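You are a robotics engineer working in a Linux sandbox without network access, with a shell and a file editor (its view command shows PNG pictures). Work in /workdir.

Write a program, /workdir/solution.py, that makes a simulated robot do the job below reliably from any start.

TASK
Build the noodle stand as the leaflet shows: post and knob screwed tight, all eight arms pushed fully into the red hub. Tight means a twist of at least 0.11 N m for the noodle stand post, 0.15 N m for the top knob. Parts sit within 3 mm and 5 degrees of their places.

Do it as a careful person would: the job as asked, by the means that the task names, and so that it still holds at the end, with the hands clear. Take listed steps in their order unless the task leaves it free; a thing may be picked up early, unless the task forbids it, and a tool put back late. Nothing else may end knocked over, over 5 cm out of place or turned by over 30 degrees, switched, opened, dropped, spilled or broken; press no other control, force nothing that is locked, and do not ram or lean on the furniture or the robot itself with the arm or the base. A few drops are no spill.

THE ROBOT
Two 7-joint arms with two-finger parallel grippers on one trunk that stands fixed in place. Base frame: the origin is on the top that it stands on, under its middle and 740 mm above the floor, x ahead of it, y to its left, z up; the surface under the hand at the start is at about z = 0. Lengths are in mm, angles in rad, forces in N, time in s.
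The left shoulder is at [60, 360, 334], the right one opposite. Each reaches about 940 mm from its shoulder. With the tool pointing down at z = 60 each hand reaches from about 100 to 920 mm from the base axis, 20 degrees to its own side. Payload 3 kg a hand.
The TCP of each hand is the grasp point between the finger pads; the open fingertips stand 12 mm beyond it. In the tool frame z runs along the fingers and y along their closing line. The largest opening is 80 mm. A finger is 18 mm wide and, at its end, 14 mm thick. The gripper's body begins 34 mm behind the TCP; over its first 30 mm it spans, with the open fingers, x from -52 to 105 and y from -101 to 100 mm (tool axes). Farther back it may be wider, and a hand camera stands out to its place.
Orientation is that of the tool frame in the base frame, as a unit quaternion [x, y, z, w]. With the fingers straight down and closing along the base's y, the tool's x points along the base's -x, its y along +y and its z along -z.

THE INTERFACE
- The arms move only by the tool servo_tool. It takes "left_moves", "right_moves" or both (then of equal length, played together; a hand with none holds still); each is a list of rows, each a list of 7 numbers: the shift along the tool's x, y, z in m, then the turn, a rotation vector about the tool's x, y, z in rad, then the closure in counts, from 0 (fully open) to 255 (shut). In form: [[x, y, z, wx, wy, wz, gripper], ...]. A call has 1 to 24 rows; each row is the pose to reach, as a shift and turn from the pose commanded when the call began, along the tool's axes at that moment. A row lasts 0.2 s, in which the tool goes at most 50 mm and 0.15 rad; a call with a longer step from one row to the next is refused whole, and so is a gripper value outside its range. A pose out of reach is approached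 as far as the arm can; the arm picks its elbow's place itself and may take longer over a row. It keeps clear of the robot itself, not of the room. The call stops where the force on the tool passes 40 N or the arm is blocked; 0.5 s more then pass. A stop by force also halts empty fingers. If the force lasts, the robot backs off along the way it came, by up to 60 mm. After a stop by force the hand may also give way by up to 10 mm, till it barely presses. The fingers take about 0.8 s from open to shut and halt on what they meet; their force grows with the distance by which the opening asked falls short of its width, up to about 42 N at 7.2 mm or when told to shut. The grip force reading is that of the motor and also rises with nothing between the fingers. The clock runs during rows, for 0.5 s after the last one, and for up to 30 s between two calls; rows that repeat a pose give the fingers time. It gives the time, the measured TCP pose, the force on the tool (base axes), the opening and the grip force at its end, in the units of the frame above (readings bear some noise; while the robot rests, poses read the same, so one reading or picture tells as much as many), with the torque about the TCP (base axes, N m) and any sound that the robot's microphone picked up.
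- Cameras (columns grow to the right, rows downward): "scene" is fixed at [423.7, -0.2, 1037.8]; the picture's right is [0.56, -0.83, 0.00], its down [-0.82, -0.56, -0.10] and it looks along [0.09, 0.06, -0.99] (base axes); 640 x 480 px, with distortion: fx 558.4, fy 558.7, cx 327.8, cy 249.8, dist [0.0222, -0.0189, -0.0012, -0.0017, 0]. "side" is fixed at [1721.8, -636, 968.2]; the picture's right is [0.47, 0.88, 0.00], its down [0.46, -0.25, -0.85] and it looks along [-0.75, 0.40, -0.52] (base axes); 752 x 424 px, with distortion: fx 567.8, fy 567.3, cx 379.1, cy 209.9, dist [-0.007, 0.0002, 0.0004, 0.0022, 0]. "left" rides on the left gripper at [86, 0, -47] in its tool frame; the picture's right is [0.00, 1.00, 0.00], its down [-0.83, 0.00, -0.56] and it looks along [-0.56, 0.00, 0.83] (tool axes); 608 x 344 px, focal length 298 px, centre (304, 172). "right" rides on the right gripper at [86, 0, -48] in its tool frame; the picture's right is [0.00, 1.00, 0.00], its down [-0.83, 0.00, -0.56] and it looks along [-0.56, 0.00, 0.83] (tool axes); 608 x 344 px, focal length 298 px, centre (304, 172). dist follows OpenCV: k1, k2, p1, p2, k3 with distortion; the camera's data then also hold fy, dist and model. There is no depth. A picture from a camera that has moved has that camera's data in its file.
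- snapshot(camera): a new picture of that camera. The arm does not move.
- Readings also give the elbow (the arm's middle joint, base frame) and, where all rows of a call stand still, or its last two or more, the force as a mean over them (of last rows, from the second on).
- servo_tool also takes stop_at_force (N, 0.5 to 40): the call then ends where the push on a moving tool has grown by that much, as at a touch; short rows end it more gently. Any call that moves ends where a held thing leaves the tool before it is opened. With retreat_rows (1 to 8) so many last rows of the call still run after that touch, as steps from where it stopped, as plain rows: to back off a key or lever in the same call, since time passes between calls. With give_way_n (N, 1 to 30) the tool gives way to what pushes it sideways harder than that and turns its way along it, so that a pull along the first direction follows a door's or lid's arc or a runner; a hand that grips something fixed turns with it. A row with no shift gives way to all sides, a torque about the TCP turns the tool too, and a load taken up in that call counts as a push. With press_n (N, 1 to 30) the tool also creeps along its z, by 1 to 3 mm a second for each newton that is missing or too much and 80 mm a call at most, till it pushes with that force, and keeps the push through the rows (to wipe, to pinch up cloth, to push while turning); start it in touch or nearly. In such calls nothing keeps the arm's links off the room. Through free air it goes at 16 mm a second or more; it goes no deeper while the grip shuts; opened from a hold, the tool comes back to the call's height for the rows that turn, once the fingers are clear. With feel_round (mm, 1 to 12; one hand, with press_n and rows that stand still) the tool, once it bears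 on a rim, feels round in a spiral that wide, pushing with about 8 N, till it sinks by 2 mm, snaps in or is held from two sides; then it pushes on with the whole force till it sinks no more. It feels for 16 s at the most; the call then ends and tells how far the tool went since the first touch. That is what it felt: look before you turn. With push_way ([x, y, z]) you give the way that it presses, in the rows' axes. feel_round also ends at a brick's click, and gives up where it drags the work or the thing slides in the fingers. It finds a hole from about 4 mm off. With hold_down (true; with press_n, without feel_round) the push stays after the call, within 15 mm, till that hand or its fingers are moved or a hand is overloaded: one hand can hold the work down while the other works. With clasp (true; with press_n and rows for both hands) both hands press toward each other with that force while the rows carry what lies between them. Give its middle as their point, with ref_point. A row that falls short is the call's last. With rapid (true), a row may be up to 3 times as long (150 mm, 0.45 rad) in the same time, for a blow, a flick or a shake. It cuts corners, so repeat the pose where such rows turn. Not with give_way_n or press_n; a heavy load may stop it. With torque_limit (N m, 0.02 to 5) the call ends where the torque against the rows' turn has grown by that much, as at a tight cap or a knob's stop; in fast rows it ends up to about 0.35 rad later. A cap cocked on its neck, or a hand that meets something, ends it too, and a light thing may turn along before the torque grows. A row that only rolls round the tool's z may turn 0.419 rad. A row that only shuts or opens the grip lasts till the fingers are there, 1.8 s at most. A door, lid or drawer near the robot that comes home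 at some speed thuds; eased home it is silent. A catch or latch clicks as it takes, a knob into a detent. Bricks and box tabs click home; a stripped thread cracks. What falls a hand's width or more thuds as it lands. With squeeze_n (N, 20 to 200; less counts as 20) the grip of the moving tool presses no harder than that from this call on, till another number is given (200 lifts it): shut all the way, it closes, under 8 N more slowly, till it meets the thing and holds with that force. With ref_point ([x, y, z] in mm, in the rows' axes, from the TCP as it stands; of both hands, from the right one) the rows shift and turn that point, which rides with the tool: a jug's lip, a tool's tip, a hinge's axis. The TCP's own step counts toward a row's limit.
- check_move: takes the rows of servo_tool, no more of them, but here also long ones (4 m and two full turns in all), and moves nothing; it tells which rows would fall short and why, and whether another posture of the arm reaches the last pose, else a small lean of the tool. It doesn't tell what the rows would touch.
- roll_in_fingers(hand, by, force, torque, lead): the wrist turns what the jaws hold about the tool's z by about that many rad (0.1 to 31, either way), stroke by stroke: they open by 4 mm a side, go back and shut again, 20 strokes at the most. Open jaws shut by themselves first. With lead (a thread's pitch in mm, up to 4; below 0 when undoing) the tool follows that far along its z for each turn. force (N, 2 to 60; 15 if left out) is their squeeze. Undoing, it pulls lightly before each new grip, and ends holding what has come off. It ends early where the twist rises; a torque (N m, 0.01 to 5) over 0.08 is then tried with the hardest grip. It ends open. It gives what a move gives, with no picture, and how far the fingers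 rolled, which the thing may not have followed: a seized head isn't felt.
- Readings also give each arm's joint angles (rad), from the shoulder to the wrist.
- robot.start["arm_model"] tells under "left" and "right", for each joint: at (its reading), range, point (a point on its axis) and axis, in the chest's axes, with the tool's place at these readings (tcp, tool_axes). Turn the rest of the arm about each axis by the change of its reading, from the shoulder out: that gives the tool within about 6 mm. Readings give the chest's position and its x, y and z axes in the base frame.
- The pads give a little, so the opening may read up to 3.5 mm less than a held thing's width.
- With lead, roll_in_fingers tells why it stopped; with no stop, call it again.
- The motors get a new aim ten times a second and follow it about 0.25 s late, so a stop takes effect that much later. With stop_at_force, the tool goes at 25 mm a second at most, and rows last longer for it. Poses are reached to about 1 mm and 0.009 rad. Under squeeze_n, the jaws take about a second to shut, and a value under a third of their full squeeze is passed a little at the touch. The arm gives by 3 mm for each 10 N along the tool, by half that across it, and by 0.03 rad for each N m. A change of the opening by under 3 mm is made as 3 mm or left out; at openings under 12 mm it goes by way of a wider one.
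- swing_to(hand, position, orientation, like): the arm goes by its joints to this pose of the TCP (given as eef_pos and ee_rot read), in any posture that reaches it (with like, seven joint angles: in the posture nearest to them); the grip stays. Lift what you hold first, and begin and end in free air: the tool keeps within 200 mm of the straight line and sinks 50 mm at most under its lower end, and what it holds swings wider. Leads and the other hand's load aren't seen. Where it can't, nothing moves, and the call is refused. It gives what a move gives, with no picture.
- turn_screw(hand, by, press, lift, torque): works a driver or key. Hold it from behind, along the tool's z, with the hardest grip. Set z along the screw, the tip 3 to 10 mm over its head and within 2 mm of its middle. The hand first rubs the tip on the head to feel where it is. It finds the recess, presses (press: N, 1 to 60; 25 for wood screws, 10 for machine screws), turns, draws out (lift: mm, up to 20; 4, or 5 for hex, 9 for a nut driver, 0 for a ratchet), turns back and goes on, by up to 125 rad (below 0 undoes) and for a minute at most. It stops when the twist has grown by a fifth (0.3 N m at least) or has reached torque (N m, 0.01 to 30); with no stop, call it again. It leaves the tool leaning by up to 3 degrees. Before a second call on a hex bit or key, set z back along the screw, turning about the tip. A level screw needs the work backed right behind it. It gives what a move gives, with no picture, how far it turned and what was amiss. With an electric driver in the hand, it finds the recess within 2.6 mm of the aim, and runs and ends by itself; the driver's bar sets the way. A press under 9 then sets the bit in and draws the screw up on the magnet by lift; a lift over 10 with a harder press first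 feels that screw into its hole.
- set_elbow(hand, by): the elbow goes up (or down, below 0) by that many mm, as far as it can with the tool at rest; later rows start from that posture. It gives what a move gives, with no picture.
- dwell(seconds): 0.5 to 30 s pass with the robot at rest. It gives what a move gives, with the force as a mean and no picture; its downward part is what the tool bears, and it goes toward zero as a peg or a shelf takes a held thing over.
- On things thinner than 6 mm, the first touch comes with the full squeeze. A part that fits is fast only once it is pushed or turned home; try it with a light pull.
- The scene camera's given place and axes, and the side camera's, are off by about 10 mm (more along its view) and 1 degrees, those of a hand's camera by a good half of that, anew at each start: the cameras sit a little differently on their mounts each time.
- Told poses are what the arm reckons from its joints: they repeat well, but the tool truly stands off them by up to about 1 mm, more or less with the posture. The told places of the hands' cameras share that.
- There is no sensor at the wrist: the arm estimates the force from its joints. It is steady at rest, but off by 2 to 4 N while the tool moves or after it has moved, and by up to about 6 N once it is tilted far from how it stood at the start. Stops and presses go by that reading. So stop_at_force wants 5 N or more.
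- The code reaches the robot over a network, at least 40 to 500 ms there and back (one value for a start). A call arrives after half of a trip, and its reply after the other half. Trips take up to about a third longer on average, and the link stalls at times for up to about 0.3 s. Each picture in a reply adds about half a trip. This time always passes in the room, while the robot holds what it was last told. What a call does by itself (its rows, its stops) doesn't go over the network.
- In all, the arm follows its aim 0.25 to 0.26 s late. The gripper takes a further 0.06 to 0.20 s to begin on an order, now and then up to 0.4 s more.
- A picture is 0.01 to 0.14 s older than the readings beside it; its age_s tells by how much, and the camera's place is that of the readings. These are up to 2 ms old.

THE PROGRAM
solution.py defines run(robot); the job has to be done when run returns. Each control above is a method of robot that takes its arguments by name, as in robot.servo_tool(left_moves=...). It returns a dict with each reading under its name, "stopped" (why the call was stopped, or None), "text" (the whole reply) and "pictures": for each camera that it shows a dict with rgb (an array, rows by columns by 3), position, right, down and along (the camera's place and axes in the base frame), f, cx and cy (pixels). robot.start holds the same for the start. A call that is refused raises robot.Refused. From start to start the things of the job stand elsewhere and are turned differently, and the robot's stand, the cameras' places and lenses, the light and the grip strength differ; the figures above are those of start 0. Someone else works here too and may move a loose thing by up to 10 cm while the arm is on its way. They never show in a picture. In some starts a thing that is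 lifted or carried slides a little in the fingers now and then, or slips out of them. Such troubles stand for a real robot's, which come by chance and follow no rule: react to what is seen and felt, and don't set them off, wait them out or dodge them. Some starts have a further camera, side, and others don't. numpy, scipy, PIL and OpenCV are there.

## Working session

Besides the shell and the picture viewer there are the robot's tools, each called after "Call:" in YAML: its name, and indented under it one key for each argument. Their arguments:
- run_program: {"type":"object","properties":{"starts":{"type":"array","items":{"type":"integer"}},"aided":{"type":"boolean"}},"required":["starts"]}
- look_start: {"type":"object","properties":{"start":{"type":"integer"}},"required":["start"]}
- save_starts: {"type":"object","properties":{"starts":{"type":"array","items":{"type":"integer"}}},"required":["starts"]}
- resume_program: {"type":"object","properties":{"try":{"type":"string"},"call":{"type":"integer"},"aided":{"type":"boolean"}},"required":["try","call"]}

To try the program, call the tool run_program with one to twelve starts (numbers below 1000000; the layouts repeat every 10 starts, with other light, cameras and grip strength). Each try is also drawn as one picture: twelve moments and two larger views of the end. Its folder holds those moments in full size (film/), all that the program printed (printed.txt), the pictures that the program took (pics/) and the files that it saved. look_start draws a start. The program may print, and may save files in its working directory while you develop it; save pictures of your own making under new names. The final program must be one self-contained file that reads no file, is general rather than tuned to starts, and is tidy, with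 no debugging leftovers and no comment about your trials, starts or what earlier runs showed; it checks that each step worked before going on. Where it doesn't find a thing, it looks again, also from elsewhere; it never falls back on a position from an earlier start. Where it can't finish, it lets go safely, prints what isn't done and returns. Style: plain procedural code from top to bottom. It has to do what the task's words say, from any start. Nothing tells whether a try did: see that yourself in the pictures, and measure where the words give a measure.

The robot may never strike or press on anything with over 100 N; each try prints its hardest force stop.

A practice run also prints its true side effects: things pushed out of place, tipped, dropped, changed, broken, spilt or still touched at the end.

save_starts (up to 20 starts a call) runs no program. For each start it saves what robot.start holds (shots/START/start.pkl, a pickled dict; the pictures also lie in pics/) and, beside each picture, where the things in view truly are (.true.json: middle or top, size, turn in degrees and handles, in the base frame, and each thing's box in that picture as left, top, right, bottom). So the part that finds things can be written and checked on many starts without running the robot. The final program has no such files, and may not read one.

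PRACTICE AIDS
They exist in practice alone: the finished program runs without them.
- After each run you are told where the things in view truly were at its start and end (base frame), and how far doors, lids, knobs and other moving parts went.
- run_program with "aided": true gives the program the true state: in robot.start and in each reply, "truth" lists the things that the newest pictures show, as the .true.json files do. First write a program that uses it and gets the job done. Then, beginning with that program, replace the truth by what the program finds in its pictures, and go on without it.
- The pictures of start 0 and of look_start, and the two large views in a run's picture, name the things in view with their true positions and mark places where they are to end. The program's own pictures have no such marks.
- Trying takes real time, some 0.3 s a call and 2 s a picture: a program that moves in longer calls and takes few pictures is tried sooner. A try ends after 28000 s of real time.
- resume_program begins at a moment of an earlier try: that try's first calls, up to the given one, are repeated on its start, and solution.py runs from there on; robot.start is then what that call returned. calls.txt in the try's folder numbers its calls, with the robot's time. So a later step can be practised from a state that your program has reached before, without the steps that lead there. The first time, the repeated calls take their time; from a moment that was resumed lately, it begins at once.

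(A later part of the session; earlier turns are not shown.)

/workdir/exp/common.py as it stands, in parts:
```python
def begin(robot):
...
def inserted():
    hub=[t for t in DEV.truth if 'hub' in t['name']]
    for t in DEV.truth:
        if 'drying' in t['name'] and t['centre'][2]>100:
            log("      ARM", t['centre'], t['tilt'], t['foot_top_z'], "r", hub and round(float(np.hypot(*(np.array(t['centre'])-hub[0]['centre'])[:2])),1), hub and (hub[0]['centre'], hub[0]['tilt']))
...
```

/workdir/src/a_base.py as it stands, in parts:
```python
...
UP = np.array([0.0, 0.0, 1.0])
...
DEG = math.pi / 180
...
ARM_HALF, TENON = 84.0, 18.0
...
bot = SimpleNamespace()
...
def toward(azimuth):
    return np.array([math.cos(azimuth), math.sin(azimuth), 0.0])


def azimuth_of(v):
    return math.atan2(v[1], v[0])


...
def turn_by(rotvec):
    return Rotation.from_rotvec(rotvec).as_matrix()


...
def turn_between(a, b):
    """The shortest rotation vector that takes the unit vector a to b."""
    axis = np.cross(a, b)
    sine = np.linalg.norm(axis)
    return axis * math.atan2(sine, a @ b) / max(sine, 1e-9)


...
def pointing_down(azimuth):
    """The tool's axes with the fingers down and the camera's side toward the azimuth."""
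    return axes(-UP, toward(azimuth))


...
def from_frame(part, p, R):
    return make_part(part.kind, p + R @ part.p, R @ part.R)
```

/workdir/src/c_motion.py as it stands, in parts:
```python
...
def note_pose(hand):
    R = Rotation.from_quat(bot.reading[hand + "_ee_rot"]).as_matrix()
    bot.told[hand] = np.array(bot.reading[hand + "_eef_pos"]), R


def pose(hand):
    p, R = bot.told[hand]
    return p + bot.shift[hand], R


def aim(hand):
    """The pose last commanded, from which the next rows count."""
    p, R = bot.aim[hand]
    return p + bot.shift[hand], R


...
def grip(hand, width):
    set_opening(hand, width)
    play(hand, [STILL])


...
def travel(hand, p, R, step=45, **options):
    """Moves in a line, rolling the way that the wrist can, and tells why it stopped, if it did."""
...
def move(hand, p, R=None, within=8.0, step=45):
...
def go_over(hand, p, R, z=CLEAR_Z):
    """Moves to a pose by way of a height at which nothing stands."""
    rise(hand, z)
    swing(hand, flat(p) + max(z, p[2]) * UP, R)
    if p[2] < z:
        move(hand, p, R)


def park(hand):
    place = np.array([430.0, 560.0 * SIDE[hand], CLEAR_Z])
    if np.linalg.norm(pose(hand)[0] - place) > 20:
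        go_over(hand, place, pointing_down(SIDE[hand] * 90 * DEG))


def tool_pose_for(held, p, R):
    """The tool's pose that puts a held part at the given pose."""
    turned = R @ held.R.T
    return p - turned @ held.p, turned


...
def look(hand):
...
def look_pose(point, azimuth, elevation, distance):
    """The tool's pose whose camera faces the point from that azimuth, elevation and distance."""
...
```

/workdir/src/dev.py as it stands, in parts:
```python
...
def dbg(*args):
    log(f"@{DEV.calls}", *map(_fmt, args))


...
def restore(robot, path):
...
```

```bash
cd /workdir && cat src/dev.py exp/common.py exp/e9.py exp/e8.py build.py lg.sh off.py
```

```text
# ================================================================ development only
import pickle, os, sys, time, traceback
np.set_printoptions(precision=2, suppress=True, linewidth=170)
DEV = SimpleNamespace(calls=0, truth={}, t0=0, views=[])


LOG = open("log.txt", "w", buffering=1)


def log(*args):
    print(*args, file=LOG)


def _fmt(a):
    if isinstance(a, SimpleNamespace) and hasattr(a, "kind"):
        return f"<{a.kind} {a.p} z{np.round(a.R[:, 2], 3).tolist()} xaz{azimuth_of(a.R[:, 0]) / DEG:.1f} s{a.score:.2f}>"
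    if isinstance(a, (list, tuple)):
        return "[" + ", ".join(map(_fmt, a)) + "]"
    if isinstance(a, float):
        return f"{a:.3f}"
    return str(a)


def dbg(*args):
    log(f"@{DEV.calls}", *map(_fmt, args))


def truth(*names):
    for t in DEV.truth:
        if any(n in t["name"] for n in names):
            log("      truth", t["name"], t["centre"], t["yaw"], t["tilt"], t["foot_top_z"])


class Spy:
    def __init__(self, robot):
        self._r, self.start, self.Refused = robot, robot.start, robot.Refused

    def __getattr__(self, name):
        def call(**kw):
            r = getattr(self._r, name)(**kw)
            DEV.calls += 1
            DEV.truth = r.get("truth", DEV.truth)
            if name == "snapshot":
                pic = r["pictures"][kw["camera"]]
                log(f"   {DEV.calls} snap {kw['camera']}")
                os.makedirs("meta", exist_ok=True)
                pickle.dump((kw["camera"], pic, {k: v for k, v in bot.reading.items() if k not in ("pictures", "truth", "arm_model")},
                             dict(bot.mount), dict(bot.shift), r.get("truth"), dict(bot.camera)), open(f"meta/{DEV.calls:03d}.pkl", "wb")) if KEEP_VIEWS else None
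            elif "time_s" in r:
                for h in HANDS:
                    if h + "_moves" in kw or kw.get("hand") == h or name == "dwell":
                        extra = [l for l in r["text"].split("\n") if l and not l.startswith(("left_", "right_", "chest", "time_s", "left joints", "right joints"))]
                        opts = {k: v for k, v in kw.items() if not k.endswith("_moves") and k not in ("push_way", "position", "orientation", "like")} if name == "servo_tool" else name
                        log(f"   {DEV.calls} {r['time_s']} {h[0]}{len(kw.get(h + '_moves', []))} {r[h + '_eef_pos']} F{r[h + '_contact_force']} T{r[h + '_wrist_torque']}"
                              f" w{r[h + '_gripper_width']} q{r[h + '_joint angles'][2]},{r[h + '_joint angles'][6]}", opts or "", "|", " / ".join(extra)[:330])
            return r
        return call


def checkpoint(tag):
    state = {k: v for k, v in vars(bot).items() if k not in ("robot", "reading")}
    pickle.dump((state, DEV.calls, bot.robot.start["arm_model"]), open(f"state_{tag}.pkl", "wb"))
    dbg("CHECKPOINT", tag)


def restore(robot, path):
    state, DEV.calls, model = pickle.load(open(path, "rb"))
    vars(bot).update(state)
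    bot.robot = Spy(robot)
    bot.robot.start = {**robot.start, "arm_model": model}
    bot.reading = robot.start
    if "left_eef_pos" not in robot.start:
        bot.reading = bot.robot.dwell(seconds=0.5)
        DEV.calls -= 1


KEEP_VIEWS = True
def begin(robot):
    bot.robot, bot.reading = Spy(robot), robot.start
    bot.closure, bot.shift, bot.mount, bot.told, bot.aim, bot.camera = {}, {}, {}, {}, {}, {}
    for hand in HANDS:
        bot.closure[hand], bot.shift[hand], bot.mount[hand] = 0, np.zeros(3), np.zeros(6)
        note_pose(hand)
        bot.aim[hand] = bot.told[hand]
        view = make_view(robot.start["pictures"][hand])
        bot.camera[hand] = in_frame(make_part("camera", view.p, view.R), *bot.told[hand])
def inserted():
    hub=[t for t in DEV.truth if 'hub' in t['name']]
    for t in DEV.truth:
        if 'drying' in t['name'] and t['centre'][2]>100:
            log("      ARM", t['centre'], t['tilt'], t['foot_top_z'], "r", hub and round(float(np.hypot(*(np.array(t['centre'])-hub[0]['centre'])[:2])),1), hub and (hub[0]['centre'], hub[0]['tilt']))
def first_stages():
    survey(); checkpoint("survey")
    part, views = confirm("right", bot.hints["post"][0])
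    held = take("right", part, views)
    held = hand_over_post("right", held)
    h = "left"
    held = lower_onto(h, see_held(h, held), POST_HALF, bot.foot, FOOT_STUD_TOP)
    screw_home(h, held); rise(h, CLEAR_Z); checkpoint("post")
    part, views = confirm(h, bot.hints["hub"][0])
    held = take(h, part, views)
    rise(h, 80); held = see_held(h, held)
    held = lower_onto(h, held, HUB_HALF, make_part("stand", bot.foot.p, np.eye(3)), POST_TOP+POST_STUD)
    p = aim(h)[0]; travel(h, p - UP*(from_frame(held,*pose(h)).p[2]-POST_TOP-HUB_HALF-3), aim(h)[1], step=4, stop_at_force=7)
    play(h,[STILL]*6,press_n=6)
    hub = from_frame(held, *pose(h)); dbg(hub)
    grip(h, 76); rise(h, CLEAR_Z); bot.hub = hub; look(h); truth("hub","foot"); checkpoint("hub")
    part, views = confirm(h, bot.hints["knob"][0])
    held = take(h, part, views)
    rise(h, 80); held = see_held(h, held)
    held = lower_onto(h, held, KNOB_HALF, hub, POST_TOP+POST_STUD)
    screw_home(h, held); look(h); truth("knob","foot","hub"); checkpoint("knob")
exec(open('/workdir/exp/common.py').read())
def run(robot):
    restore(robot, "/workdir/runs/024_start0/state_knob.pkl")
    H, I = "left", "right"
    hub = bot.hub; hub.p[:2] = bot.foot.p[:2]; hub.p[2] = 199
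    A = outward(H, hub.p)
    grip(H, 70)
    head = lambda: flat(hub.p) + KNOB_HEAD*UP
    go_over(H, head() + 30*UP, pointing_down(A + 150*DEG)); dbg(bot.reading[H+"_joint angles"])
    move(H, head() + 30*UP, pointing_down(A + 150*DEG))
    hub = see_hub(H, hub); truth("hub")
    angle = (azimuth_of(hub.R[:,0]) - A) % (45*DEG)
    move(H, head(), pointing_down(A + 90*DEG + angle))
    grip(H, 0)
    roll(H, angle, 0.1)
    grip(H, 70)
    hub.R = axes(UP, toward(A))
    hub = see_hub(H, hub); truth("hub")
    move(H, head() + 10*UP, pointing_down(A))
    move(H, head(), leaning_on(A)); dbg(bot.reading[H+"_joint angles"])
    grip(H, 0)
    hub = see_hub(H, hub); truth("hub")
    hint = min([a for a in bot.hints["arm"] if hand_for(a.p) == I], key=lambda a: np.linalg.norm(a.p-hub.p))
    part, views = confirm(I, hint)
    held = take(I, part, views); dbg("held", held)
    way = toward(azimuth_of(hub.R[:,0]))
    def at(r):
        R = pointing_down(azimuth_of(way))
        arm = from_frame(held, np.zeros(3), R)
        return tool_pose_for(held, hub.p + way*(r+ARM_HALF), turn_by(turn_between(arm.R[:,2], -way)) @ arm.R)
    def rep(tag):
        dbg(tag, "push", float(np.array(bot.reading[I+"_contact_force"])@way), "holder F", bot.reading[H+"_contact_force"], bot.reading[H+"_eef_pos"], bot.reading[I+"_finger_force"])
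    rise(I, 60)
    move(I, aim(I)[0] + 40*toward(own_side(I)))
    rise(I, 199)
    move(I, *at(200)); move(I, *at(36))
    v = look(H); inserted()
    arm = from_frame(held, *pose(I)); dbg("arm by I", arm, point_on(arm, 84))
    arm = fit(arm, [v], (4,4,.5), (.01,.01,.03)); dbg("arm by H", arm, point_on(arm, 84))
    held = in_frame(arm, *pose(I))
    move(I, *at(33))
    bot.hub, bot.held = hub, held
    checkpoint("front")
    travel(I, *at(14), step=3); rep("free")
    for r in range(12, -9, -2):
        stop = travel(I, *at(r)); rep(r)
        if stop or np.array(bot.reading[I+"_contact_force"])@way > 28: break
    look(H); inserted()
    for r in range(r+2, 16, 2):
        if np.array(bot.reading[I+"_contact_force"])@way < 5: break
        travel(I, *at(r)); rep(r)
    grip(I, 40); rep("open")
    move(I, aim(I)[0] + 90*way); look(H); inserted()
exec(open('/workdir/exp/common.py').read())
def inserted():
    hub=[t for t in DEV.truth if 'hub' in t['name']]
    for t in DEV.truth:
        if 'drying' in t['name'] and t['centre'][2]>100:
            log("      ARM", t['centre'], t['tilt'], t['foot_top_z'], "r", hub and round(float(np.hypot(*(np.array(t['centre'])-hub[0]['centre'])[:2])),1), hub and (hub[0]['centre'], hub[0]['tilt']))
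def run(robot):
    restore(robot, "/workdir/runs/019_start3/state_front.pkl")
    H, I = "left", "right"
    hub, held = bot.hub, bot.held
    way = toward(azimuth_of(hub.R[:,0]))
    def at(r):
        R = pointing_down(azimuth_of(way))
        arm = from_frame(held, np.zeros(3), R)
        return tool_pose_for(held, hub.p + way*(r+ARM_HALF), turn_by(turn_between(arm.R[:,2], -way)) @ arm.R)
    def rep(tag):
        dbg(tag, "push", float(np.array(bot.reading[I+"_contact_force"])@way), "holder F", bot.reading[H+"_contact_force"], bot.reading[H+"_eef_pos"], bot.reading[I+"_finger_force"])
    travel(I, *at(14), step=4); rep("free")
    travel(I, *at(9), step=1); rep(9)
    grip(I, 40); rep("open")
    move(I, aim(I)[0] + 90*way); look(H); inserted()
    grip(I, 0)
    R = pointing_down(azimuth_of(way))
    for f in (8, 12, 16, 20, 25):
        move(I, hub.p + way*(179+9+6), R); rep("before")
        travel(I, hub.p + way*(179+9-f*0.45) , R, step=1); rep(f)
        look(H); inserted()
        move(I, hub.p + way*(179+9+12), R); look(H); inserted()
"""build.py dev EXPFILE | final"""
import sys,glob,re
parts=sorted(glob.glob('/workdir/src/[a-z]_*.py'))
text='\n'.join(open(f).read().rstrip('\n')+'\n' for f in parts)
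if sys.argv[1]=='dev':
    text+=open('/workdir/src/dev.py').read()+'\n\n'+open(sys.argv[2]).read()
else:
    text=''.join(l for l in text.splitlines(True) if not re.match(r'\s*(dbg|truth|checkpoint)\(',l))
open('/workdir/solution.py','w').write(text)
compile(text,'solution.py','exec'); print(len(text.splitlines()),'lines')
#!/bin/bash
# lg.sh RUN [width]: compact log
grep -v " snap " runs/$1*/log.txt | sed -e 's/truth noodle stand//' -e 's/truth //' -e "s/; the commanded pose.*//" -e "s/ | $//" -e 's/\.0\b//g' | awk '/^ +foot/{f=$0; sub(/^ +/,"",f); next} /^ +post/{sub(/^ +/,"",$0); print "        " f " " $0; f=""; next} {print}' | cut -c1-${2:-200}
"""offline helpers: from off import *"""
import glob,pickle,os,sys
os.chdir('/workdir')
for f in sorted(glob.glob('/workdir/src/[a-z]_*.py')): exec(open(f).read())
_cwd=os.getcwd(); os.makedirs('/tmp/offl',exist_ok=True); os.chdir('/tmp/offl'); exec(open('/workdir/src/dev.py').read()); os.chdir(_cwd)
log=print
def load(run,n):
    d=glob.glob(f'runs/{run}*')[0]
    cam,pic,rd,mount,shift,tr,bot.camera=pickle.load(open(f'{d}/meta/{n:03d}.pkl','rb')); bot.told={}
    bot.reading,bot.mount,bot.shift=rd,mount,shift; DEV.truth=tr or []
    bot.robot=SimpleNamespace(snapshot=lambda camera:{'pictures':{camera:pic}})
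    v=look(cam) if cam in HANDS else make_view(pic); v.hand=cam; v.raw=pic['rgb']; return v
def in_tool(v):
    p,R=pose(v.hand); return SimpleNamespace(**{**vars(v),'p':R.T@(v.p-p),'R':R.T@v.R})
def draw(v,parts,k=3,crop=None,img=None,reach=2.5):
    im=cv2.resize(np.ascontiguousarray(v.raw[...,::-1]) if img is None else np.clip(img*3+60,0,255).astype(np.uint8)[...,None].repeat(3,2),None,fx=k,fy=k,interpolation=cv2.INTER_CUBIC)
    for part in parts:
        pts,miss,sl,clear,_=find_edges(part,v,reach)
        for q,m,c in zip(project(v,pts),miss,clear):
            col=(0,255,0) if abs(m)<.6 and c>.5 else (0,255,255) if c>.5 else (255,0,0)
            cv2.circle(im,tuple(np.round((q+.5)*k-.5).astype(int).tolist()),1,col,-1)
    for h in v.hidden: cv2.polylines(im,[np.round((h[1]+.5)*k).astype(np.int32)],True,(255,0,255),1)
    if crop: im=im[crop[1]*k:crop[3]*k,crop[0]*k:crop[2]*k]
    return im
def save(ims,f='v/a.png',cols=None):
    cols=cols or len(ims); H=max(i.shape[0] for i in ims); W=max(i.shape[1] for i in ims)
    ims=[np.pad(i,((0,H-i.shape[0]),(0,W-i.shape[1]),(0,0))) for i in ims]; ims+=[ims[0]*0]*(-len(ims)%cols)
    cv2.imwrite(f,np.vstack([np.hstack(ims[i:i+cols]) for i in range(0,len(ims),cols)]))
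```

```bash
cd /workdir && ls runs runs/025_start0 runs/025_start0/pics | head -100; tail -40 runs/025_start0/log.txt | cut -c1-220; ls v | head -50
```

```text
runs:
002_start4
003_start3
004_start4
005_start3
006_start3
007_start3
008_start0
008_start2
008_start3
008_start5
009_start0
009_start2
010_start2
011_start0
012_start0
013_start3
014_start3
015_start3
016_start3
017_start3
018_start3
019_start3
020_start3
021_start0
022_start0
023_start0
024_start0
025_start0

runs/025_start0:
calls.txt
film
film.png
log.txt
meta
pics
printed.txt
solution.py
state_front.pkl

runs/025_start0/pics:
248_left.json
248_left.png
254_left.json
254_left.png
259_left.json
259_left.png
264_left.json
264_left.png
268_right.json
268_right.png
270_right.json
270_right.png
275_right.json
275_right.png
277_right.json
277_right.png
288_left.json
288_left.png
303_left.json
303_left.png
310_left.json
310_left.png
@248 CHECKPOINT front
   249 377.1 r7 [532.2, -108.2, 198.3] F[0.9, -0.9, 2.1] T[0.16, -0.13, 0.07] w10.8 q0.225,-1.838  | 
@249 free push 1.273 holder F [-0.100, -2.500, -2.900] [434.800, -12.100, 236.800] 42.100
   250 377.9 r1 [530.1, -106.2, 198.4] F[0.0, -0.8, 3.6] T[0.14, -0.09, 0.0] w10.8 q0.227,-1.834  | 
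@250 12 push 0.562 holder F [-1.200, -2.100, -2.700] [434.800, -12.100, 236.800] 42.400
   251 378.7 r1 [529.0, -106.2, 198.6] F[4.1, -2.7, 3.6] T[0.16, -0.01, -0.02] w10.8 q0.227,-1.831  | 
@251 10 push 4.814 holder F [-2.100, -1.200, -3.700] [434.400, -11.900, 236.800] 41.900
   252 379.5 r1 [528.6, -105.8, 198.8] F[5.0, -5.0, 3.5] T[0.06, -0.11, -0.27] w10.8 q0.229,-1.827  | 
@252 8 push 7.071 holder F [-4.100, 0.200, -3.100] [434.000, -11.500, 236.900] 41.900
   253 380.2 r1 [527.9, -105.1, 199.1] F[9.2, -7.4, 1.6] T[0.04, 0.04, -0.01] w10.8 q0.229,-1.824  | 
@253 6 push 11.746 holder F [-5.900, 4.000, -2.800] [433.100, -11.000, 236.700] 41.700
   254 381.0 r1 [526.0, -103.7, 199.2] F[12.6, -13.2, 1.9] T[0.1, -0.25, 0.05] w10.8 q0.232,-1.822  | 
@254 4 push 18.240 holder F [-10.700, 8.700, 0.000] [431.400, -9.400, 236.700] 42.000
   255 381.8 r1 [525.7, -102.9, 199.1] F[15.4, -16.4, 3.6] T[0.17, -0.15, 0.05] w10.8 q0.232,-1.824  | 
@255 2 push 22.481 holder F [-12.900, 10.100, 0.800] [430.800, -8.500, 236.700] 42.300
   256 382.6 r1 [521.4, -98.8, 199.2] F[19.9, -16.7, 2.4] T[-0.02, -0.09, 0.22] w10.9 q0.237,-1.812  | 
@256 0 push 25.894 holder F [-13.900, 12.100, 1.100] [430.300, -8.200, 236.900] 41.800
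   257 383.3 r1 [520.1, -97.2, 199.0] F[17.0, -17.8, 3.4] T[0.1, -0.23, 0.1] w10.8 q0.239,-1.81  | 
@257 -2 push 24.603 holder F [-14.200, 12.100, 1.500] [430.400, -8.100, 236.900] 42.300
   258 384.1 r1 [518.3, -95.6, 198.7] F[17.8, -17.7, 3.2] T[0.11, -0.11, 0.1] w10.8 q0.241,-1.805  | 
@258 -4 push 25.102 holder F [-14.500, 12.300, 1.200] [430.300, -8.200, 236.900] 42.200
   259 384.9 r1 [517.0, -93.7, 198.7] F[16.7, -20.0, 2.4] T[0.17, -0.3, 0.13] w10.8 q0.243,-1.801  | 
@259 -6 push 25.936 holder F [-14.900, 11.600, 1.700] [430.300, -8.100, 236.900] 41.900
   260 385.7 r1 [515.3, -92.3, 199.0] F[18.7, -16.7, 1.5] T[-0.04, -0.06, -0.1] w10.9 q0.244,-1.799  | 
@260 -8 push 25.040 holder F [-14.300, 11.700, 1.700] [430.200, -8.100, 236.900] 42.100
   261 snap left
      ARM [498.0, -75.0, 199.0] 90 [192.0, 206.0] r 94.8 ([431.0, -8.0, 199.0], 0)
   262 386.6 r1 [515.6, -92.4, 198.8] F[14.0, -12.2, 4.0] T[-0.07, -0.14, -0.03] w10.8 q0.244,-1.801  | 
@262 -6 push 18.534 holder F [-12.700, 11.200, 1.000] [430.600, -8.500, 237.000] 42.100
   263 387.3 r1 [516.2, -92.9, 198.9] F[11.3, -9.2, 3.7] T[-0.13, -0.11, -0.07] w10.8 q0.244,-1.805  | 
@263 -4 push 14.505 holder F [-11.500, 8.500, 1.500] [431.000, -8.800, 237.000] 41.800
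   264 388.1 r1 [517.7, -94.1, 198.7] F[4.5, -4.9, 2.9] T[-0.1, -0.01, 0.03] w10.8 q0.244,-1.815  | 
@264 -2 push 6.645 holder F [-6.800, 4.700, 1.100] [432.800, -10.500, 237.700] 42.400
   265 388.9 r1 [519.7, -96.2, 199.2] F[-1.5, 1.0, 4.6] T[-0.06, 0.05, -0.03] w10.8 q0.241,-1.815  | 
@265 0 push -1.770 holder F [-1.700, 0.200, 1.000] [434.000, -12.100, 238.500] 42.100
   266 390.2 r1 [520.3, -97.0, 198.5] F[-0.8, 1.9, 3.2] T[-0.18, -0.23, -0.06] w39.8 q0.239,-1.806  | 
@266 open push -1.904 holder F [-1.200, 0.400, 1.500] [434.300, -12.000, 238.500] 0.000
   267 391.1 r2 [584.2, -160.8, 198.7] F[-0.4, -0.9, 2.9] T[0.08, -0.02, -0.14] w39.8 q0.178,-1.963  | 
   268 snap left
      ARM [503.0, -80.0, 195.0] 94 [183.0, 208.0] r 96.9 ([434.0, -12.0, 201.0], 1)
a.png
b.png
c.png
```

View /workdir/start0/pics/000_side.png

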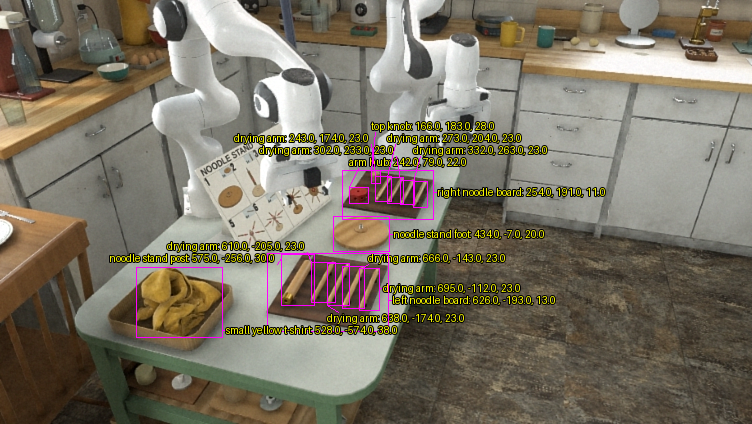

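```bash
cd /workdir && ls pics | head; ls runs/002_start4/pics runs/003_start3/pics | head -40; cat runs/025_start0/printed.txt | head -30; cat shots/3/pics/000_scene.true.json | head -c 2500
```

```text
runs/002_start4/pics:
000_left.json
000_left.png
000_right.json
000_right.png
000_scene.json
000_scene.png
000_side.json
000_side.png

runs/003_start3/pics:
000_left.json
000_left.png
000_right.json
000_right.png
000_scene.json
000_scene.png
000_side.json
000_side.png
002_left.json
002_left.png
004_left.json
004_left.png
007_left.json
007_left.png
009_left.json
009_left.png
011_left.json
011_left.png
015_right.json
015_right.png
017_right.json
017_right.png
020_right.json
020_right.png
022_right.json
022_right.png
024_right.json
024_right.png
027_right.json
{"time_s": 0.0, "things": [{"name": "noodle stand foot", "centre": [475.0, -120.0, 20.0], "size": [170.0, 170.0, 40.0], "yaw": 82.0, "tilt": 0, "foot_top_z": [0.0, 40.0], "box": [331, 182, 401, 251]}, {"name": "arm hub", "centre": [427.0, 85.0, 22.0], "size": [58.0, 58.0, 26.0], "yaw": 90.0, "tilt": 0, "foot_top_z": [9.0, 35.0], "box": [438, 218, 457, 246]}, {"name": "drying arm", "centre": [609.0, -372.0, 23.0], "size": [12.0, 12.0, 168.0], "yaw": 2.0, "tilt": 90, "foot_top_z": [16.0, 30.0], "box": [216, 207, 280, 236]}, {"name": "drying arm", "centre": [567.0, -374.0, 23.0], "size": [12.0, 12.0, 168.0], "yaw": 2.0, "tilt": 90, "foot_top_z": [16.0, 30.0], "box": [223, 192, 288, 221]}, {"name": "drying arm", "centre": [525.0, -375.0, 23.0], "size": [12.0, 12.0, 168.0], "yaw": 2.0, "tilt": 90, "foot_top_z": [16.0, 30.0], "box": [230, 176, 294, 206]}, {"name": "drying arm", "centre": [483.0, -376.0, 23.0], "size": [12.0, 12.0, 168.0], "yaw": 2.0, "tilt": 90, "foot_top_z": [16.0, 30.0], "box": [260, 169, 301, 190]}, {"name":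 "drying arm", "centre": [621.0, 151.0, 23.0], "size": [12.0, 12.0, 168.0], "yaw": 180.0, "tilt": 90, "foot_top_z": [16.0, 30.0], "box": [414, 302, 482, 335]}, {"name": "drying arm", "centre": [579.0, 151.0, 23.0], "size": [12.0, 12.0, 168.0], "yaw": 180.0, "tilt": 90, "foot_top_z": [16.0, 30.0], "box": [420, 286, 489, 318]}, {"name": "drying arm", "centre": [537.0, 151.0, 23.0], "size": [12.0, 12.0, 168.0], "yaw": 180.0, "tilt": 90, "foot_top_z": [16.0, 30.0], "box": [428, 270, 496, 302]}, {"name": "drying arm", "centre": [495.0, 151.0, 23.0], "size": [12.0, 12.0, 168.0], "yaw": 180.0, "tilt": 90, "foot_top_z": [16.0, 30.0], "box": [435, 254, 501, 286]}, {"name": "noodle stand post", "centre": [422.0, -387.0, 30.0], "size": [26.0, 26.0, 200.0], "yaw": 2.0, "tilt": 90, "foot_top_z": [16.0, 44.0]}, {"name": "top knob", "centre": [409.0, 176.0, 28.0], "size": [32.0, 32.0, 38.0], "yaw": 72.0, "tilt": 0, "foot_top_z": [9.0, 47.0]}, {"name": "right noodle board", "centre": [515.0, 155.0, 11.0], "size": [260.0, 250.0, 21.0], "yaw": 90.0, "tilt": 0, "foot_top_z": [0.0, 21.0], "box": [394, 210, 524, 350]}, {"name": "left noodle board", "centre": [503.0, -380.0, 13.0], "size": [260.0, 250.0, 26.0], "yaw": 92.0, "tilt": 0, "foot_top_z": [0.0, 26.0], "box": [196, 140, 333, 251]}, {"name": "noodle stand leaflet", "centre": [186.0, -11.0, 133.0], "size": [420.0, 193.0, 265.0], "yaw": 84.0, "tilt": 0, "foot_top_z": [0.0, 265.0], "box": [360, 2, 583, 206
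```

```bash
cd /workdir && cat > exp/e10.py <<'EOF'
exec(open('/workdir/exp/common.py').read())
def run(robot):
    restore(robot, "/workdir/runs/025_start0/state_front.pkl")
    H, I = "left", "right"
    hub, held = bot.hub, bot.held
    way = toward(azimuth_of(hub.R[:,0]))
    def at(r):
        R = pointing_down(azimuth_of(way))
        arm = from_frame(held, np.zeros(3), R)
        return tool_pose_for(held, hub.p + way*(r+ARM_HALF), turn_by(turn_between(arm.R[:,2], -way)) @ arm.R)
    def rep(tag):
        dbg(tag, "push", float(np.array(bot.reading[I+"_contact_force"])@way), "holder F", bot.reading[H+"_contact_force"], bot.reading[H+"_eef_pos"], bot.reading[I+"_finger_force"])
    def relax():
        grip(H, 60); look(H); inserted(); grip(H, 0)
    travel(I, *at(14), step=4); rep("free")
    travel(I, *at(8), step=1); rep(8)
    grip(I, 40); rep("open")
    move(I, aim(I)[0] + 90*way); look(H); inserted()
    grip(I, 0)
    R = pointing_down(azimuth_of(way))
    for f in (15, 24, 30, 36):
        move(I, hub.p + way*(179+9+6) - 3*UP, R); rep("before")
        stop = travel(I, hub.p + way*(179+9-f*0.5) - 3*UP, R, step=1); rep(f)
        look(H); inserted()
        move(I, hub.p + way*(179+9+12), R); look(H); inserted()
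        relax()
EOF
python3 build.py dev exp/e10.py
```

```text
999 lines
```

Call:
resume_program:
  try: "025_start0"
  call: 248
  aided: true

```text
start 0: the program ran to its end; ended at 422 s after 40 calls; force stops 0; side effects: nt knob is still touched; picture: runs/026_start0/film.png
truly, at the start (base frame, mm): noodle stand foot middle [434.0, -7.0, 20.0], turned 112.0 degrees; arm hub middle [242.0, 79.0, 22.0], turned 135.0 degrees; drying arm middle [695.0, -112.0, 23.0], turned 48.0 degrees; drying arm middle [666.0, -143.0, 23.0], turned 48.0 degrees; drying arm middle [638.0, -174.0, 23.0], turned 48.0 degrees; drying arm middle [610.0, -205.0, 23.0], turned 48.0 degrees; drying arm middle [332.0, 263.0, 23.0], turned -135.0 degrees; drying arm middle [302.0, 233.0, 23.0], turned -135.0 degrees; drying arm middle [273.0, 204.0, 23.0], turned -135.0 degrees; drying arm middle [243.0, 174.0, 23.0], turned -135.0 degrees; noodle stand post middle [575.0, -256.0, 30.0], turned 48.0 degrees; top knob middle [166.0, 183.0, 28.0], turned -173.0 degrees; left noodle board middle [626.0, -193.0, 13.0], turned 138.0 degrees; right noodle board middle [254.0, 191.0, 11.0], turned 135.0 degrees; small yellow t-shirt middle [528.0, -574.0, 38.0], its own corners (two of the hem, then the upper outer ends) [[519.0, -566.0, 27.0], [523.0, -589.0, 5.0], [585.0, -548.0, 5.0], [499.0, -661.0, 7.0]], the middle of its top edge [566.0, -622.0, 5.0], 18% lying open
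truly, at the end (base frame, mm): noodle stand foot middle [429.0, -7.0, 20.0], turned -25.0 degrees; arm hub middle [429.0, -7.0, 199.0], turned 90.0 degrees; drying arm middle [694.0, -113.0, 23.0], turned 48.0 degrees; drying arm middle [666.0, -144.0, 23.0], turned 48.0 degrees; drying arm middle [498.0, -73.0, 196.0], turned 36.0 degrees; drying arm middle [609.0, -206.0, 23.0], turned 48.0 degrees; drying arm middle [332.0, 263.0, 23.0], turned -135.0 degrees; drying arm middle [302.0, 233.0, 23.0], turned -135.0 degrees; drying arm middle [273.0, 204.0, 23.0], turned -135.0 degrees; drying arm middle [242.0, 174.0, 23.0], turned -136.0 degrees; noodle stand post middle [429.0, -7.0, 126.0], turned 88.0 degrees; top knob middle [429.0, -7.0, 231.0], turned 134.0 degrees; left noodle board middle [626.0, -194.0, 13.0], turned 138.0 degrees; noodle stand leaflet middle [234.0, -226.0, 133.0], turned 123.0 degrees; right noodle board middle [254.0, 191.0, 11.0], turned 135.0 degrees
```

```bash
cd /workdir && grep -E "^@|ARM" runs/026_start0/log.txt | cut -c1-170
```

```text
@249 free push 0.488 holder F [-0.300, -2.500, -2.700] [435.100, -12.200, 236.800] 41.700
@250 8 push 6.855 holder F [-2.800, 0.800, -3.500] [434.200, -11.700, 236.900] 41.800
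@251 open push 2.474 holder F [-2.300, -1.800, -3.000] [434.700, -12.200, 236.900] 0.100
      ARM [503.0, -80.0, 196.0] 92 [186.0, 207.0] r 95.5 ([435.0, -13.0, 199.0], 0)
@255 before push -0.075 holder F [-0.900, -2.600, -2.300] [434.600, -12.100, 236.700] 32.500
@256 15 push 11.955 holder F [-5.900, 4.000, -1.600] [433.000, -10.700, 236.800] 32.000
      ARM [501.0, -79.0, 197.0] 92 [187.0, 207.0] r 95.5 ([434.0, -11.0, 199.0], 0)
      ARM [502.0, -79.0, 196.0] 92 [186.0, 207.0] r 94.8 ([435.0, -12.0, 200.0], 0)
      ARM [501.0, -79.0, 196.0] 92 [186.0, 207.0] r 94.8 ([434.0, -12.0, 199.0], 0)
@263 before push -1.195 holder F [0.000, -2.700, -0.900] [435.100, -12.800, 236.100] 33.000
@264 24 push 15.420 holder F [-7.800, 4.800, -0.300] [432.700, -10.900, 236.000] 31.900
      ARM [499.0, -77.0, 197.0] 92 [188.0, 206.0] r 95.5 ([432.0, -9.0, 199.0], 0)
      ARM [501.0, -78.0, 196.0] 93 [185.0, 207.0] r 95.5 ([433.0, -11.0, 200.0], 1)
      ARM [499.0, -76.0, 196.0] 92 [186.0, 207.0] r 94.0 ([432.0, -10.0, 199.0], 0)
@271 before push -0.148 holder F [0.700, -1.100, -2.000] [434.200, -12.600, 236.900] 32.200
@272 30 push 14.351 holder F [-7.600, 7.000, -0.600] [432.000, -10.300, 236.900] 32.200
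      ARM [497.0, -74.0, 197.0] 92 [187.0, 206.0] r 94.8 ([429.0, -8.0, 199.0], 0)
      ARM [499.0, -76.0, 196.0] 93 [185.0, 207.0] r 95.5 ([431.0, -9.0, 200.0], 1)
      ARM [497.0, -74.0, 197.0] 92 [186.0, 207.0] r 94.8 ([429.0, -8.0, 199.0], 0)
@279 before push -0.567 holder F [0.900, -1.000, -0.900] [434.300, -12.400, 236.600] 32.800
@281 36 push 22.480 holder F [-13.600, 11.800, 1.500] [430.600, -8.700, 236.500] 32.800
      ARM [493.0, -71.0, 197.0] 91 [188.0, 206.0] r 94.8 ([426.0, -4.0, 199.0], 0)
      ARM [498.0, -74.0, 196.0] 92 [186.0, 207.0] r 95.5 ([430.0, -7.0, 199.0], 0)
      ARM [498.0, -73.0, 196.0] 92 [186.0, 207.0] r 95.5 ([429.0, -7.0, 199.0], 0)
```

```bash
cd /workdir && cat > exp/e11.py <<'EOF'
exec(open('/workdir/exp/common.py').read())
def run(robot):
    begin(robot)
    park("left")
    h = "right"
    for y, z in ((-120, 90), (-10, 90), (100, 90)):
        for dist in (190,):
            p, R = look_pose(np.array([215., y-10, z]), -8*DEG, 35*DEG, dist)
            go_over(h, p, R, z=p[2])
            look(h)
EOF
python3 build.py dev exp/e11.py
```

```text
983 lines
```

Call:
run_program:
  starts: [3]
  aided: true

```text
start 3: the program ran to its end; ended at 13 s after 7 calls; force stops 0; side effects: none; picture: runs/027_start3/film.png
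truly, at the start (base frame, mm): noodle stand foot middle [475.0, -120.0, 20.0], turned 82.0 degrees; arm hub middle [427.0, 85.0, 22.0], turned 90.0 degrees; drying arm middle [609.0, -372.0, 23.0], turned 2.0 degrees; drying arm middle [567.0, -374.0, 23.0], turned 2.0 degrees; drying arm middle [525.0, -375.0, 23.0], turned 2.0 degrees; drying arm middle [483.0, -376.0, 23.0], turned 2.0 degrees; drying arm middle [621.0, 151.0, 23.0], turned 180.0 degrees; drying arm middle [579.0, 151.0, 23.0], turned 180.0 degrees; drying arm middle [537.0, 151.0, 23.0], turned 180.0 degrees; drying arm middle [495.0, 151.0, 23.0], turned 180.0 degrees; noodle stand post middle [422.0, -387.0, 30.0], turned 2.0 degrees; top knob middle [409.0, 176.0, 28.0], turned 72.0 degrees; right noodle board middle [515.0, 155.0, 11.0], turned 90.0 degrees; left noodle board middle [503.0, -380.0, 13.0], turned 92.0 degrees; noodle stand leaflet middle [186.0, -11.0, 133.0], turned 84.0 degrees
truly, at the end (base frame, mm): noodle stand foot middle [475.0, -120.0, 20.0], turned 82.0 degrees; arm hub middle [427.0, 85.0, 22.0], turned 90.0 degrees; drying arm middle [609.0, -372.0, 23.0], turned 2.0 degrees; drying arm middle [567.0, -374.0, 23.0], turned 2.0 degrees; drying arm middle [525.0, -375.0, 23.0], turned 2.0 degrees; drying arm middle [483.0, -376.0, 23.0], turned 2.0 degrees; drying arm middle [621.0, 151.0, 23.0], turned 180.0 degrees; drying arm middle [579.0, 151.0, 23.0], turned 180.0 degrees; drying arm middle [537.0, 151.0, 23.0], turned 180.0 degrees; drying arm middle [495.0, 151.0, 23.0], turned 180.0 degrees; noodle stand post middle [422.0, -387.0, 30.0], turned 2.0 degrees; top knob middle [409.0, 176.0, 28.0], turned 72.0 degrees; noodle stand leaflet middle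 [186.0, -11.0, 133.0], turned 84.0 degrees; right noodle board middle [515.0, 155.0, 11.0], turned 90.0 degrees
```

View /workdir/runs/026_start0/film.png

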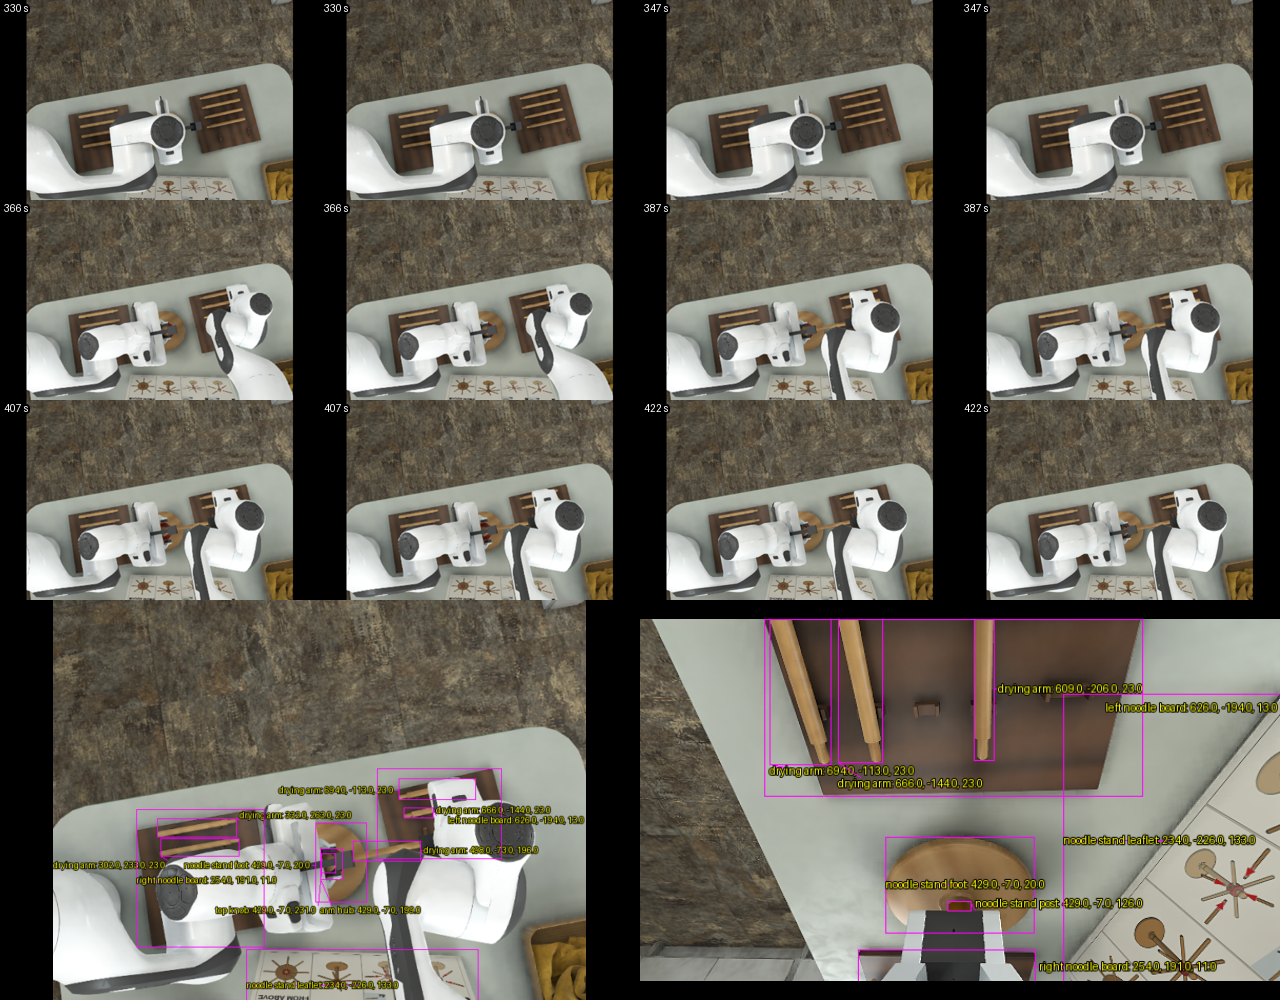

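```bash
cd /workdir && ls runs/027_start3/pics/*.png && python3 -c "
import cv2,glob,numpy as np
fs=[f for f in sorted(glob.glob('runs/027_start3/pics/*right.png')) if '000_' not in f]
ims=[cv2.resize(cv2.imread(f),None,fx=1.6,fy=1.6,interpolation=cv2.INTER_CUBIC) for f in fs]
cv2.imwrite('v/a.png',np.vstack(ims))"
```

```text
runs/027_start3/pics/000_left.png
runs/027_start3/pics/000_right.png
runs/027_start3/pics/000_scene.png
runs/027_start3/pics/000_side.png
runs/027_start3/pics/004_right.png
runs/027_start3/pics/006_right.png
runs/027_start3/pics/008_right.png
```

View /workdir/v/a.png

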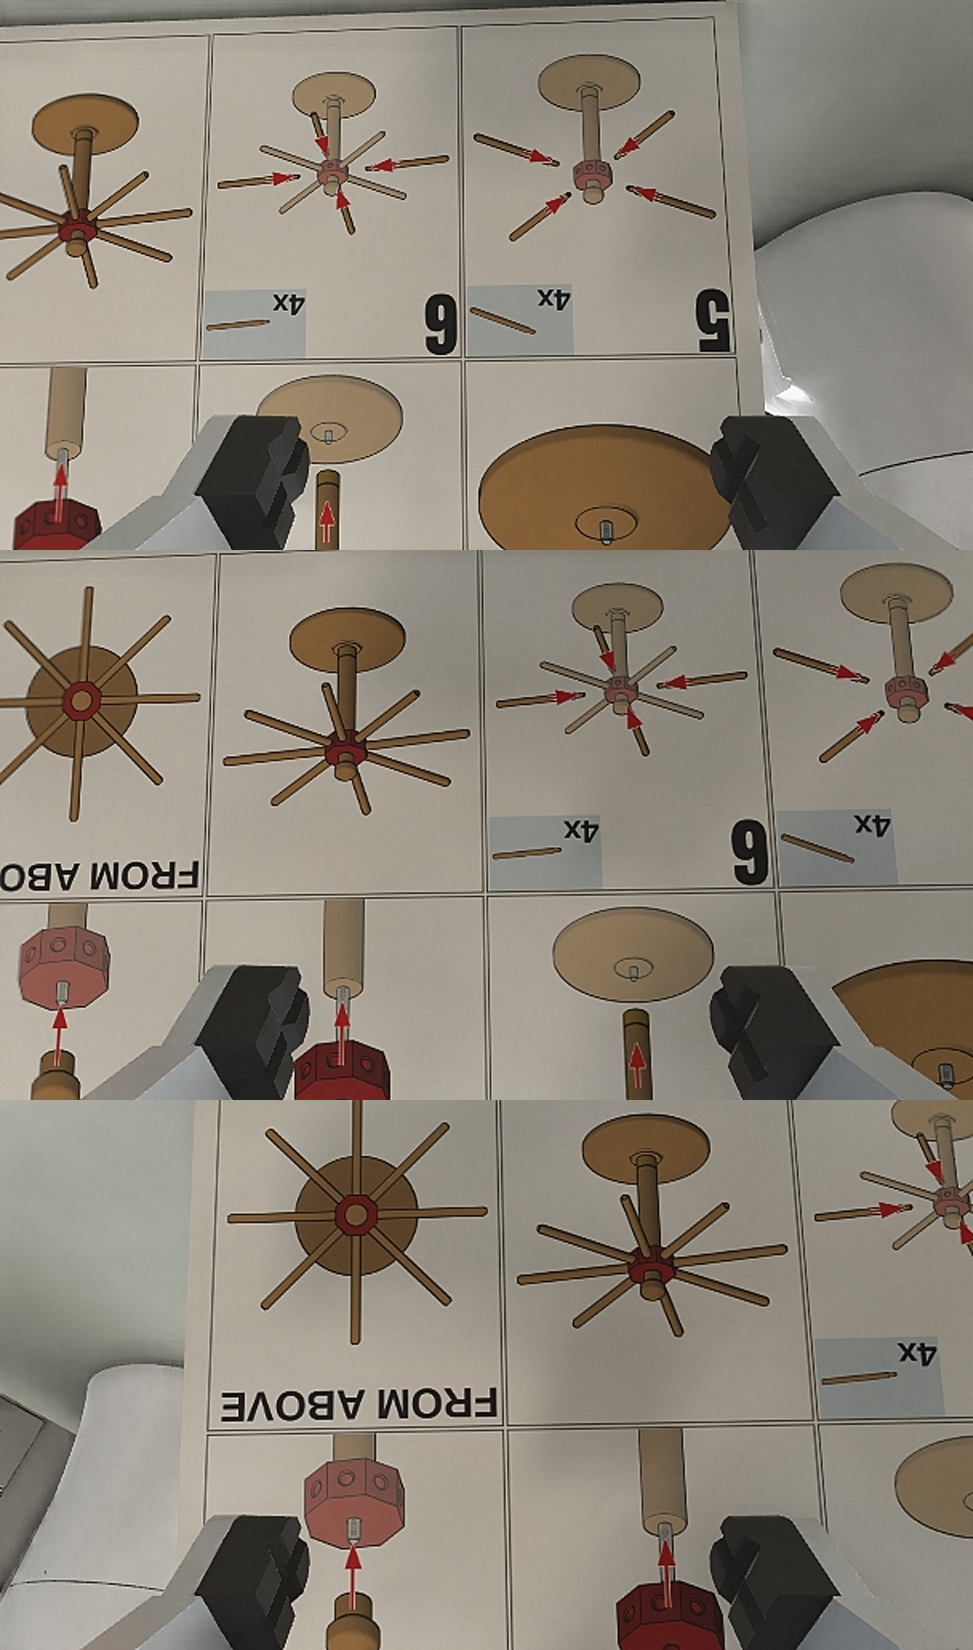

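```bash
cd /workdir && cat > exp/e12.py <<'EOF'
exec(open('/workdir/exp/common.py').read())
def run(robot):
    restore(robot, "/workdir/runs/025_start0/state_front.pkl")
    H, I = "left", "right"
    hub, held = bot.hub, bot.held
    way = toward(azimuth_of(hub.R[:,0]))
    def at(r):
        R = pointing_down(azimuth_of(way))
        arm = from_frame(held, np.zeros(3), R)
        return tool_pose_for(held, hub.p + way*(r+ARM_HALF), turn_by(turn_between(arm.R[:,2], -way)) @ arm.R)
    def rep(tag):
        bot.reading = bot.robot.dwell(seconds=1.0); note_pose(H); note_pose(I)
        dbg(tag, "push", float(np.array(bot.reading[I+"_contact_force"])@way), "holder", float(np.array(bot.reading[H+"_contact_force"])@way),
            "pos H", float((pose(H)[0]-hub.p)@way), "I", float((pose(I)[0]-hub.p)@way))
    def relax():
        grip(H, 60); look(H); inserted(); grip(H, 0)
    rep("front")
    for r in (28, 25, 22, 19, 16, 14, 12, 10):
        travel(I, *at(r), step=1); rep(r)
    look(H); inserted()
    travel(I, *at(1), step=1); rep(1)
    look(H); inserted()
    grip(I, 40); rep("open")
    look(H); inserted()
    move(I, aim(I)[0] + 100*way); look(H); inserted()
    relax()
    grip(I, 0)
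    R = pointing_down(azimuth_of(way))
    move(I, hub.p + way*(179+9+6) - 4*UP, R); rep("before")
    travel(I, hub.p + way*(179+9-12) - 4*UP, R, step=1); rep("12")
    travel(I, hub.p + way*(179+9-14) + 2*UP, R, step=1); rep("lift"); look(H); inserted()
    for d in (20, 24, 28, 31):
        stop = travel(I, hub.p + way*(179+9-d) + 2*UP, R, step=1); rep(d); look(H); inserted()
        if stop: break
    move(I, hub.p + way*(179+9+12) + 2*UP, R); look(H); inserted()
    relax()
EOF
python3 build.py dev exp/e12.py
```

```text
1009 lines
```

Call:
resume_program:
  try: "025_start0"
  call: 248
  aided: true

```text
start 0: the program ran to its end; ended at 432 s after 45 calls; force stops 1, the hardest at 40 N; side effects: nt knob is still touched; picture: runs/028_start0/film.png
truly, at the start (base frame, mm): noodle stand foot middle [434.0, -7.0, 20.0], turned 112.0 degrees; arm hub middle [242.0, 79.0, 22.0], turned 135.0 degrees; drying arm middle [695.0, -112.0, 23.0], turned 48.0 degrees; drying arm middle [666.0, -143.0, 23.0], turned 48.0 degrees; drying arm middle [638.0, -174.0, 23.0], turned 48.0 degrees; drying arm middle [610.0, -205.0, 23.0], turned 48.0 degrees; drying arm middle [332.0, 263.0, 23.0], turned -135.0 degrees; drying arm middle [302.0, 233.0, 23.0], turned -135.0 degrees; drying arm middle [273.0, 204.0, 23.0], turned -135.0 degrees; drying arm middle [243.0, 174.0, 23.0], turned -135.0 degrees; noodle stand post middle [575.0, -256.0, 30.0], turned 48.0 degrees; top knob middle [166.0, 183.0, 28.0], turned -173.0 degrees; left noodle board middle [626.0, -193.0, 13.0], turned 138.0 degrees; right noodle board middle [254.0, 191.0, 11.0], turned 135.0 degrees; small yellow t-shirt middle [528.0, -574.0, 38.0], its own corners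 (two of the hem, then the upper outer ends) [[519.0, -566.0, 27.0], [523.0, -589.0, 5.0], [585.0, -548.0, 5.0], [499.0, -661.0, 7.0]], the middle of its top edge [566.0, -622.0, 5.0], 18% lying open
truly, at the end (base frame, mm): noodle stand foot middle [426.0, -5.0, 20.0], turned -25.0 degrees; arm hub middle [426.0, -5.0, 199.0], turned 90.0 degrees; drying arm middle [694.0, -113.0, 23.0], turned 48.0 degrees; drying arm middle [666.0, -144.0, 23.0], turned 48.0 degrees; drying arm middle [493.0, -72.0, 196.0], turned 34.0 degrees; drying arm middle [609.0, -206.0, 23.0], turned 48.0 degrees; drying arm middle [332.0, 263.0, 23.0], turned -135.0 degrees; drying arm middle [302.0, 233.0, 23.0], turned -135.0 degrees; drying arm middle [273.0, 204.0, 23.0], turned -135.0 degrees; drying arm middle [242.0, 174.0, 23.0], turned -136.0 degrees; noodle stand post middle [426.0, -5.0, 126.0], turned 88.0 degrees; top knob middle [426.0, -5.0, 231.0], turned 134.0 degrees; left noodle board middle [626.0, -194.0, 13.0], turned 138.0 degrees; noodle stand leaflet middle [234.0, -226.0, 133.0], turned 123.0 degrees; right noodle board middle [254.0, 191.0, 11.0], turned 135.0 degrees
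```

```bash
cd /workdir && grep -E "^@|ARM|heard|sound" runs/028_start0/log.txt | cut -c1-170
```

```text
@249 front push 0.770 holder 1.683 pos H -0.325 I 153.163
@251 28 push 1.134 holder 1.052 pos H -0.396 I 147.925
@253 25 push 0.712 holder 1.615 pos H -0.325 I 144.465
@255 22 push -0.147 holder 0.913 pos H -0.325 I 141.846
@257 19 push 0.000 holder 1.333 pos H -0.325 I 139.514
@259 16 push 1.347 holder 1.258 pos H -0.325 I 136.191
@261 14 push 2.827 holder 1.971 pos H -0.325 I 133.643
@263 12 push 0.928 holder 0.767 pos H -0.397 I 131.733
@265 10 push 1.774 holder 0.415 pos H -0.608 I 131.167
      ARM [503.0, -79.0, 199.0] 90 [192.0, 206.0] r 94.8 ([435.0, -13.0, 199.0], 0)
@268 1 push 17.531 holder -11.535 pos H -4.501 I 127.485
      ARM [500.0, -77.0, 199.0] 90 [192.0, 207.0] r 95.5 ([432.0, -10.0, 199.0], 0)
@271 open push 1.136 holder 0.778 pos H -0.537 I 120.418
      ARM [502.0, -80.0, 196.0] 92 [186.0, 207.0] r 94.8 ([435.0, -13.0, 199.0], 0)
      ARM [502.0, -80.0, 196.0] 92 [186.0, 207.0] r 94.8 ([435.0, -13.0, 199.0], 0)
      ARM [502.0, -80.0, 196.0] 92 [186.0, 207.0] r 95.5 ([435.0, -12.0, 199.0], 0)
@280 before push 1.343 holder 2.120 pos H -0.678 I 193.531
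@282 12 push 17.900 holder -12.585 pos H -4.572 I 182.915
@284 lift push 31.320 holder -23.972 pos H -8.039 I 179.176
      ARM [497.0, -75.0, 199.0] 90 [192.0, 207.0] r 95.5 ([429.0, -8.0, 199.0], 0)
@287 20 push 1.346 holder -2.123 pos H -10.443 I 176.975
      ARM [495.0, -73.0, 196.0] 92 [186.0, 207.0] r 95.5 ([427.0, -6.0, 200.0], 1)
      ARM [495.0, -73.0, 196.0] 93 [186.0, 207.0] r 95.5 ([427.0, -6.0, 200.0], 0)
      ARM [494.0, -72.0, 196.0] 92 [186.0, 207.0] r 95.5 ([426.0, -5.0, 199.0], 0)
```

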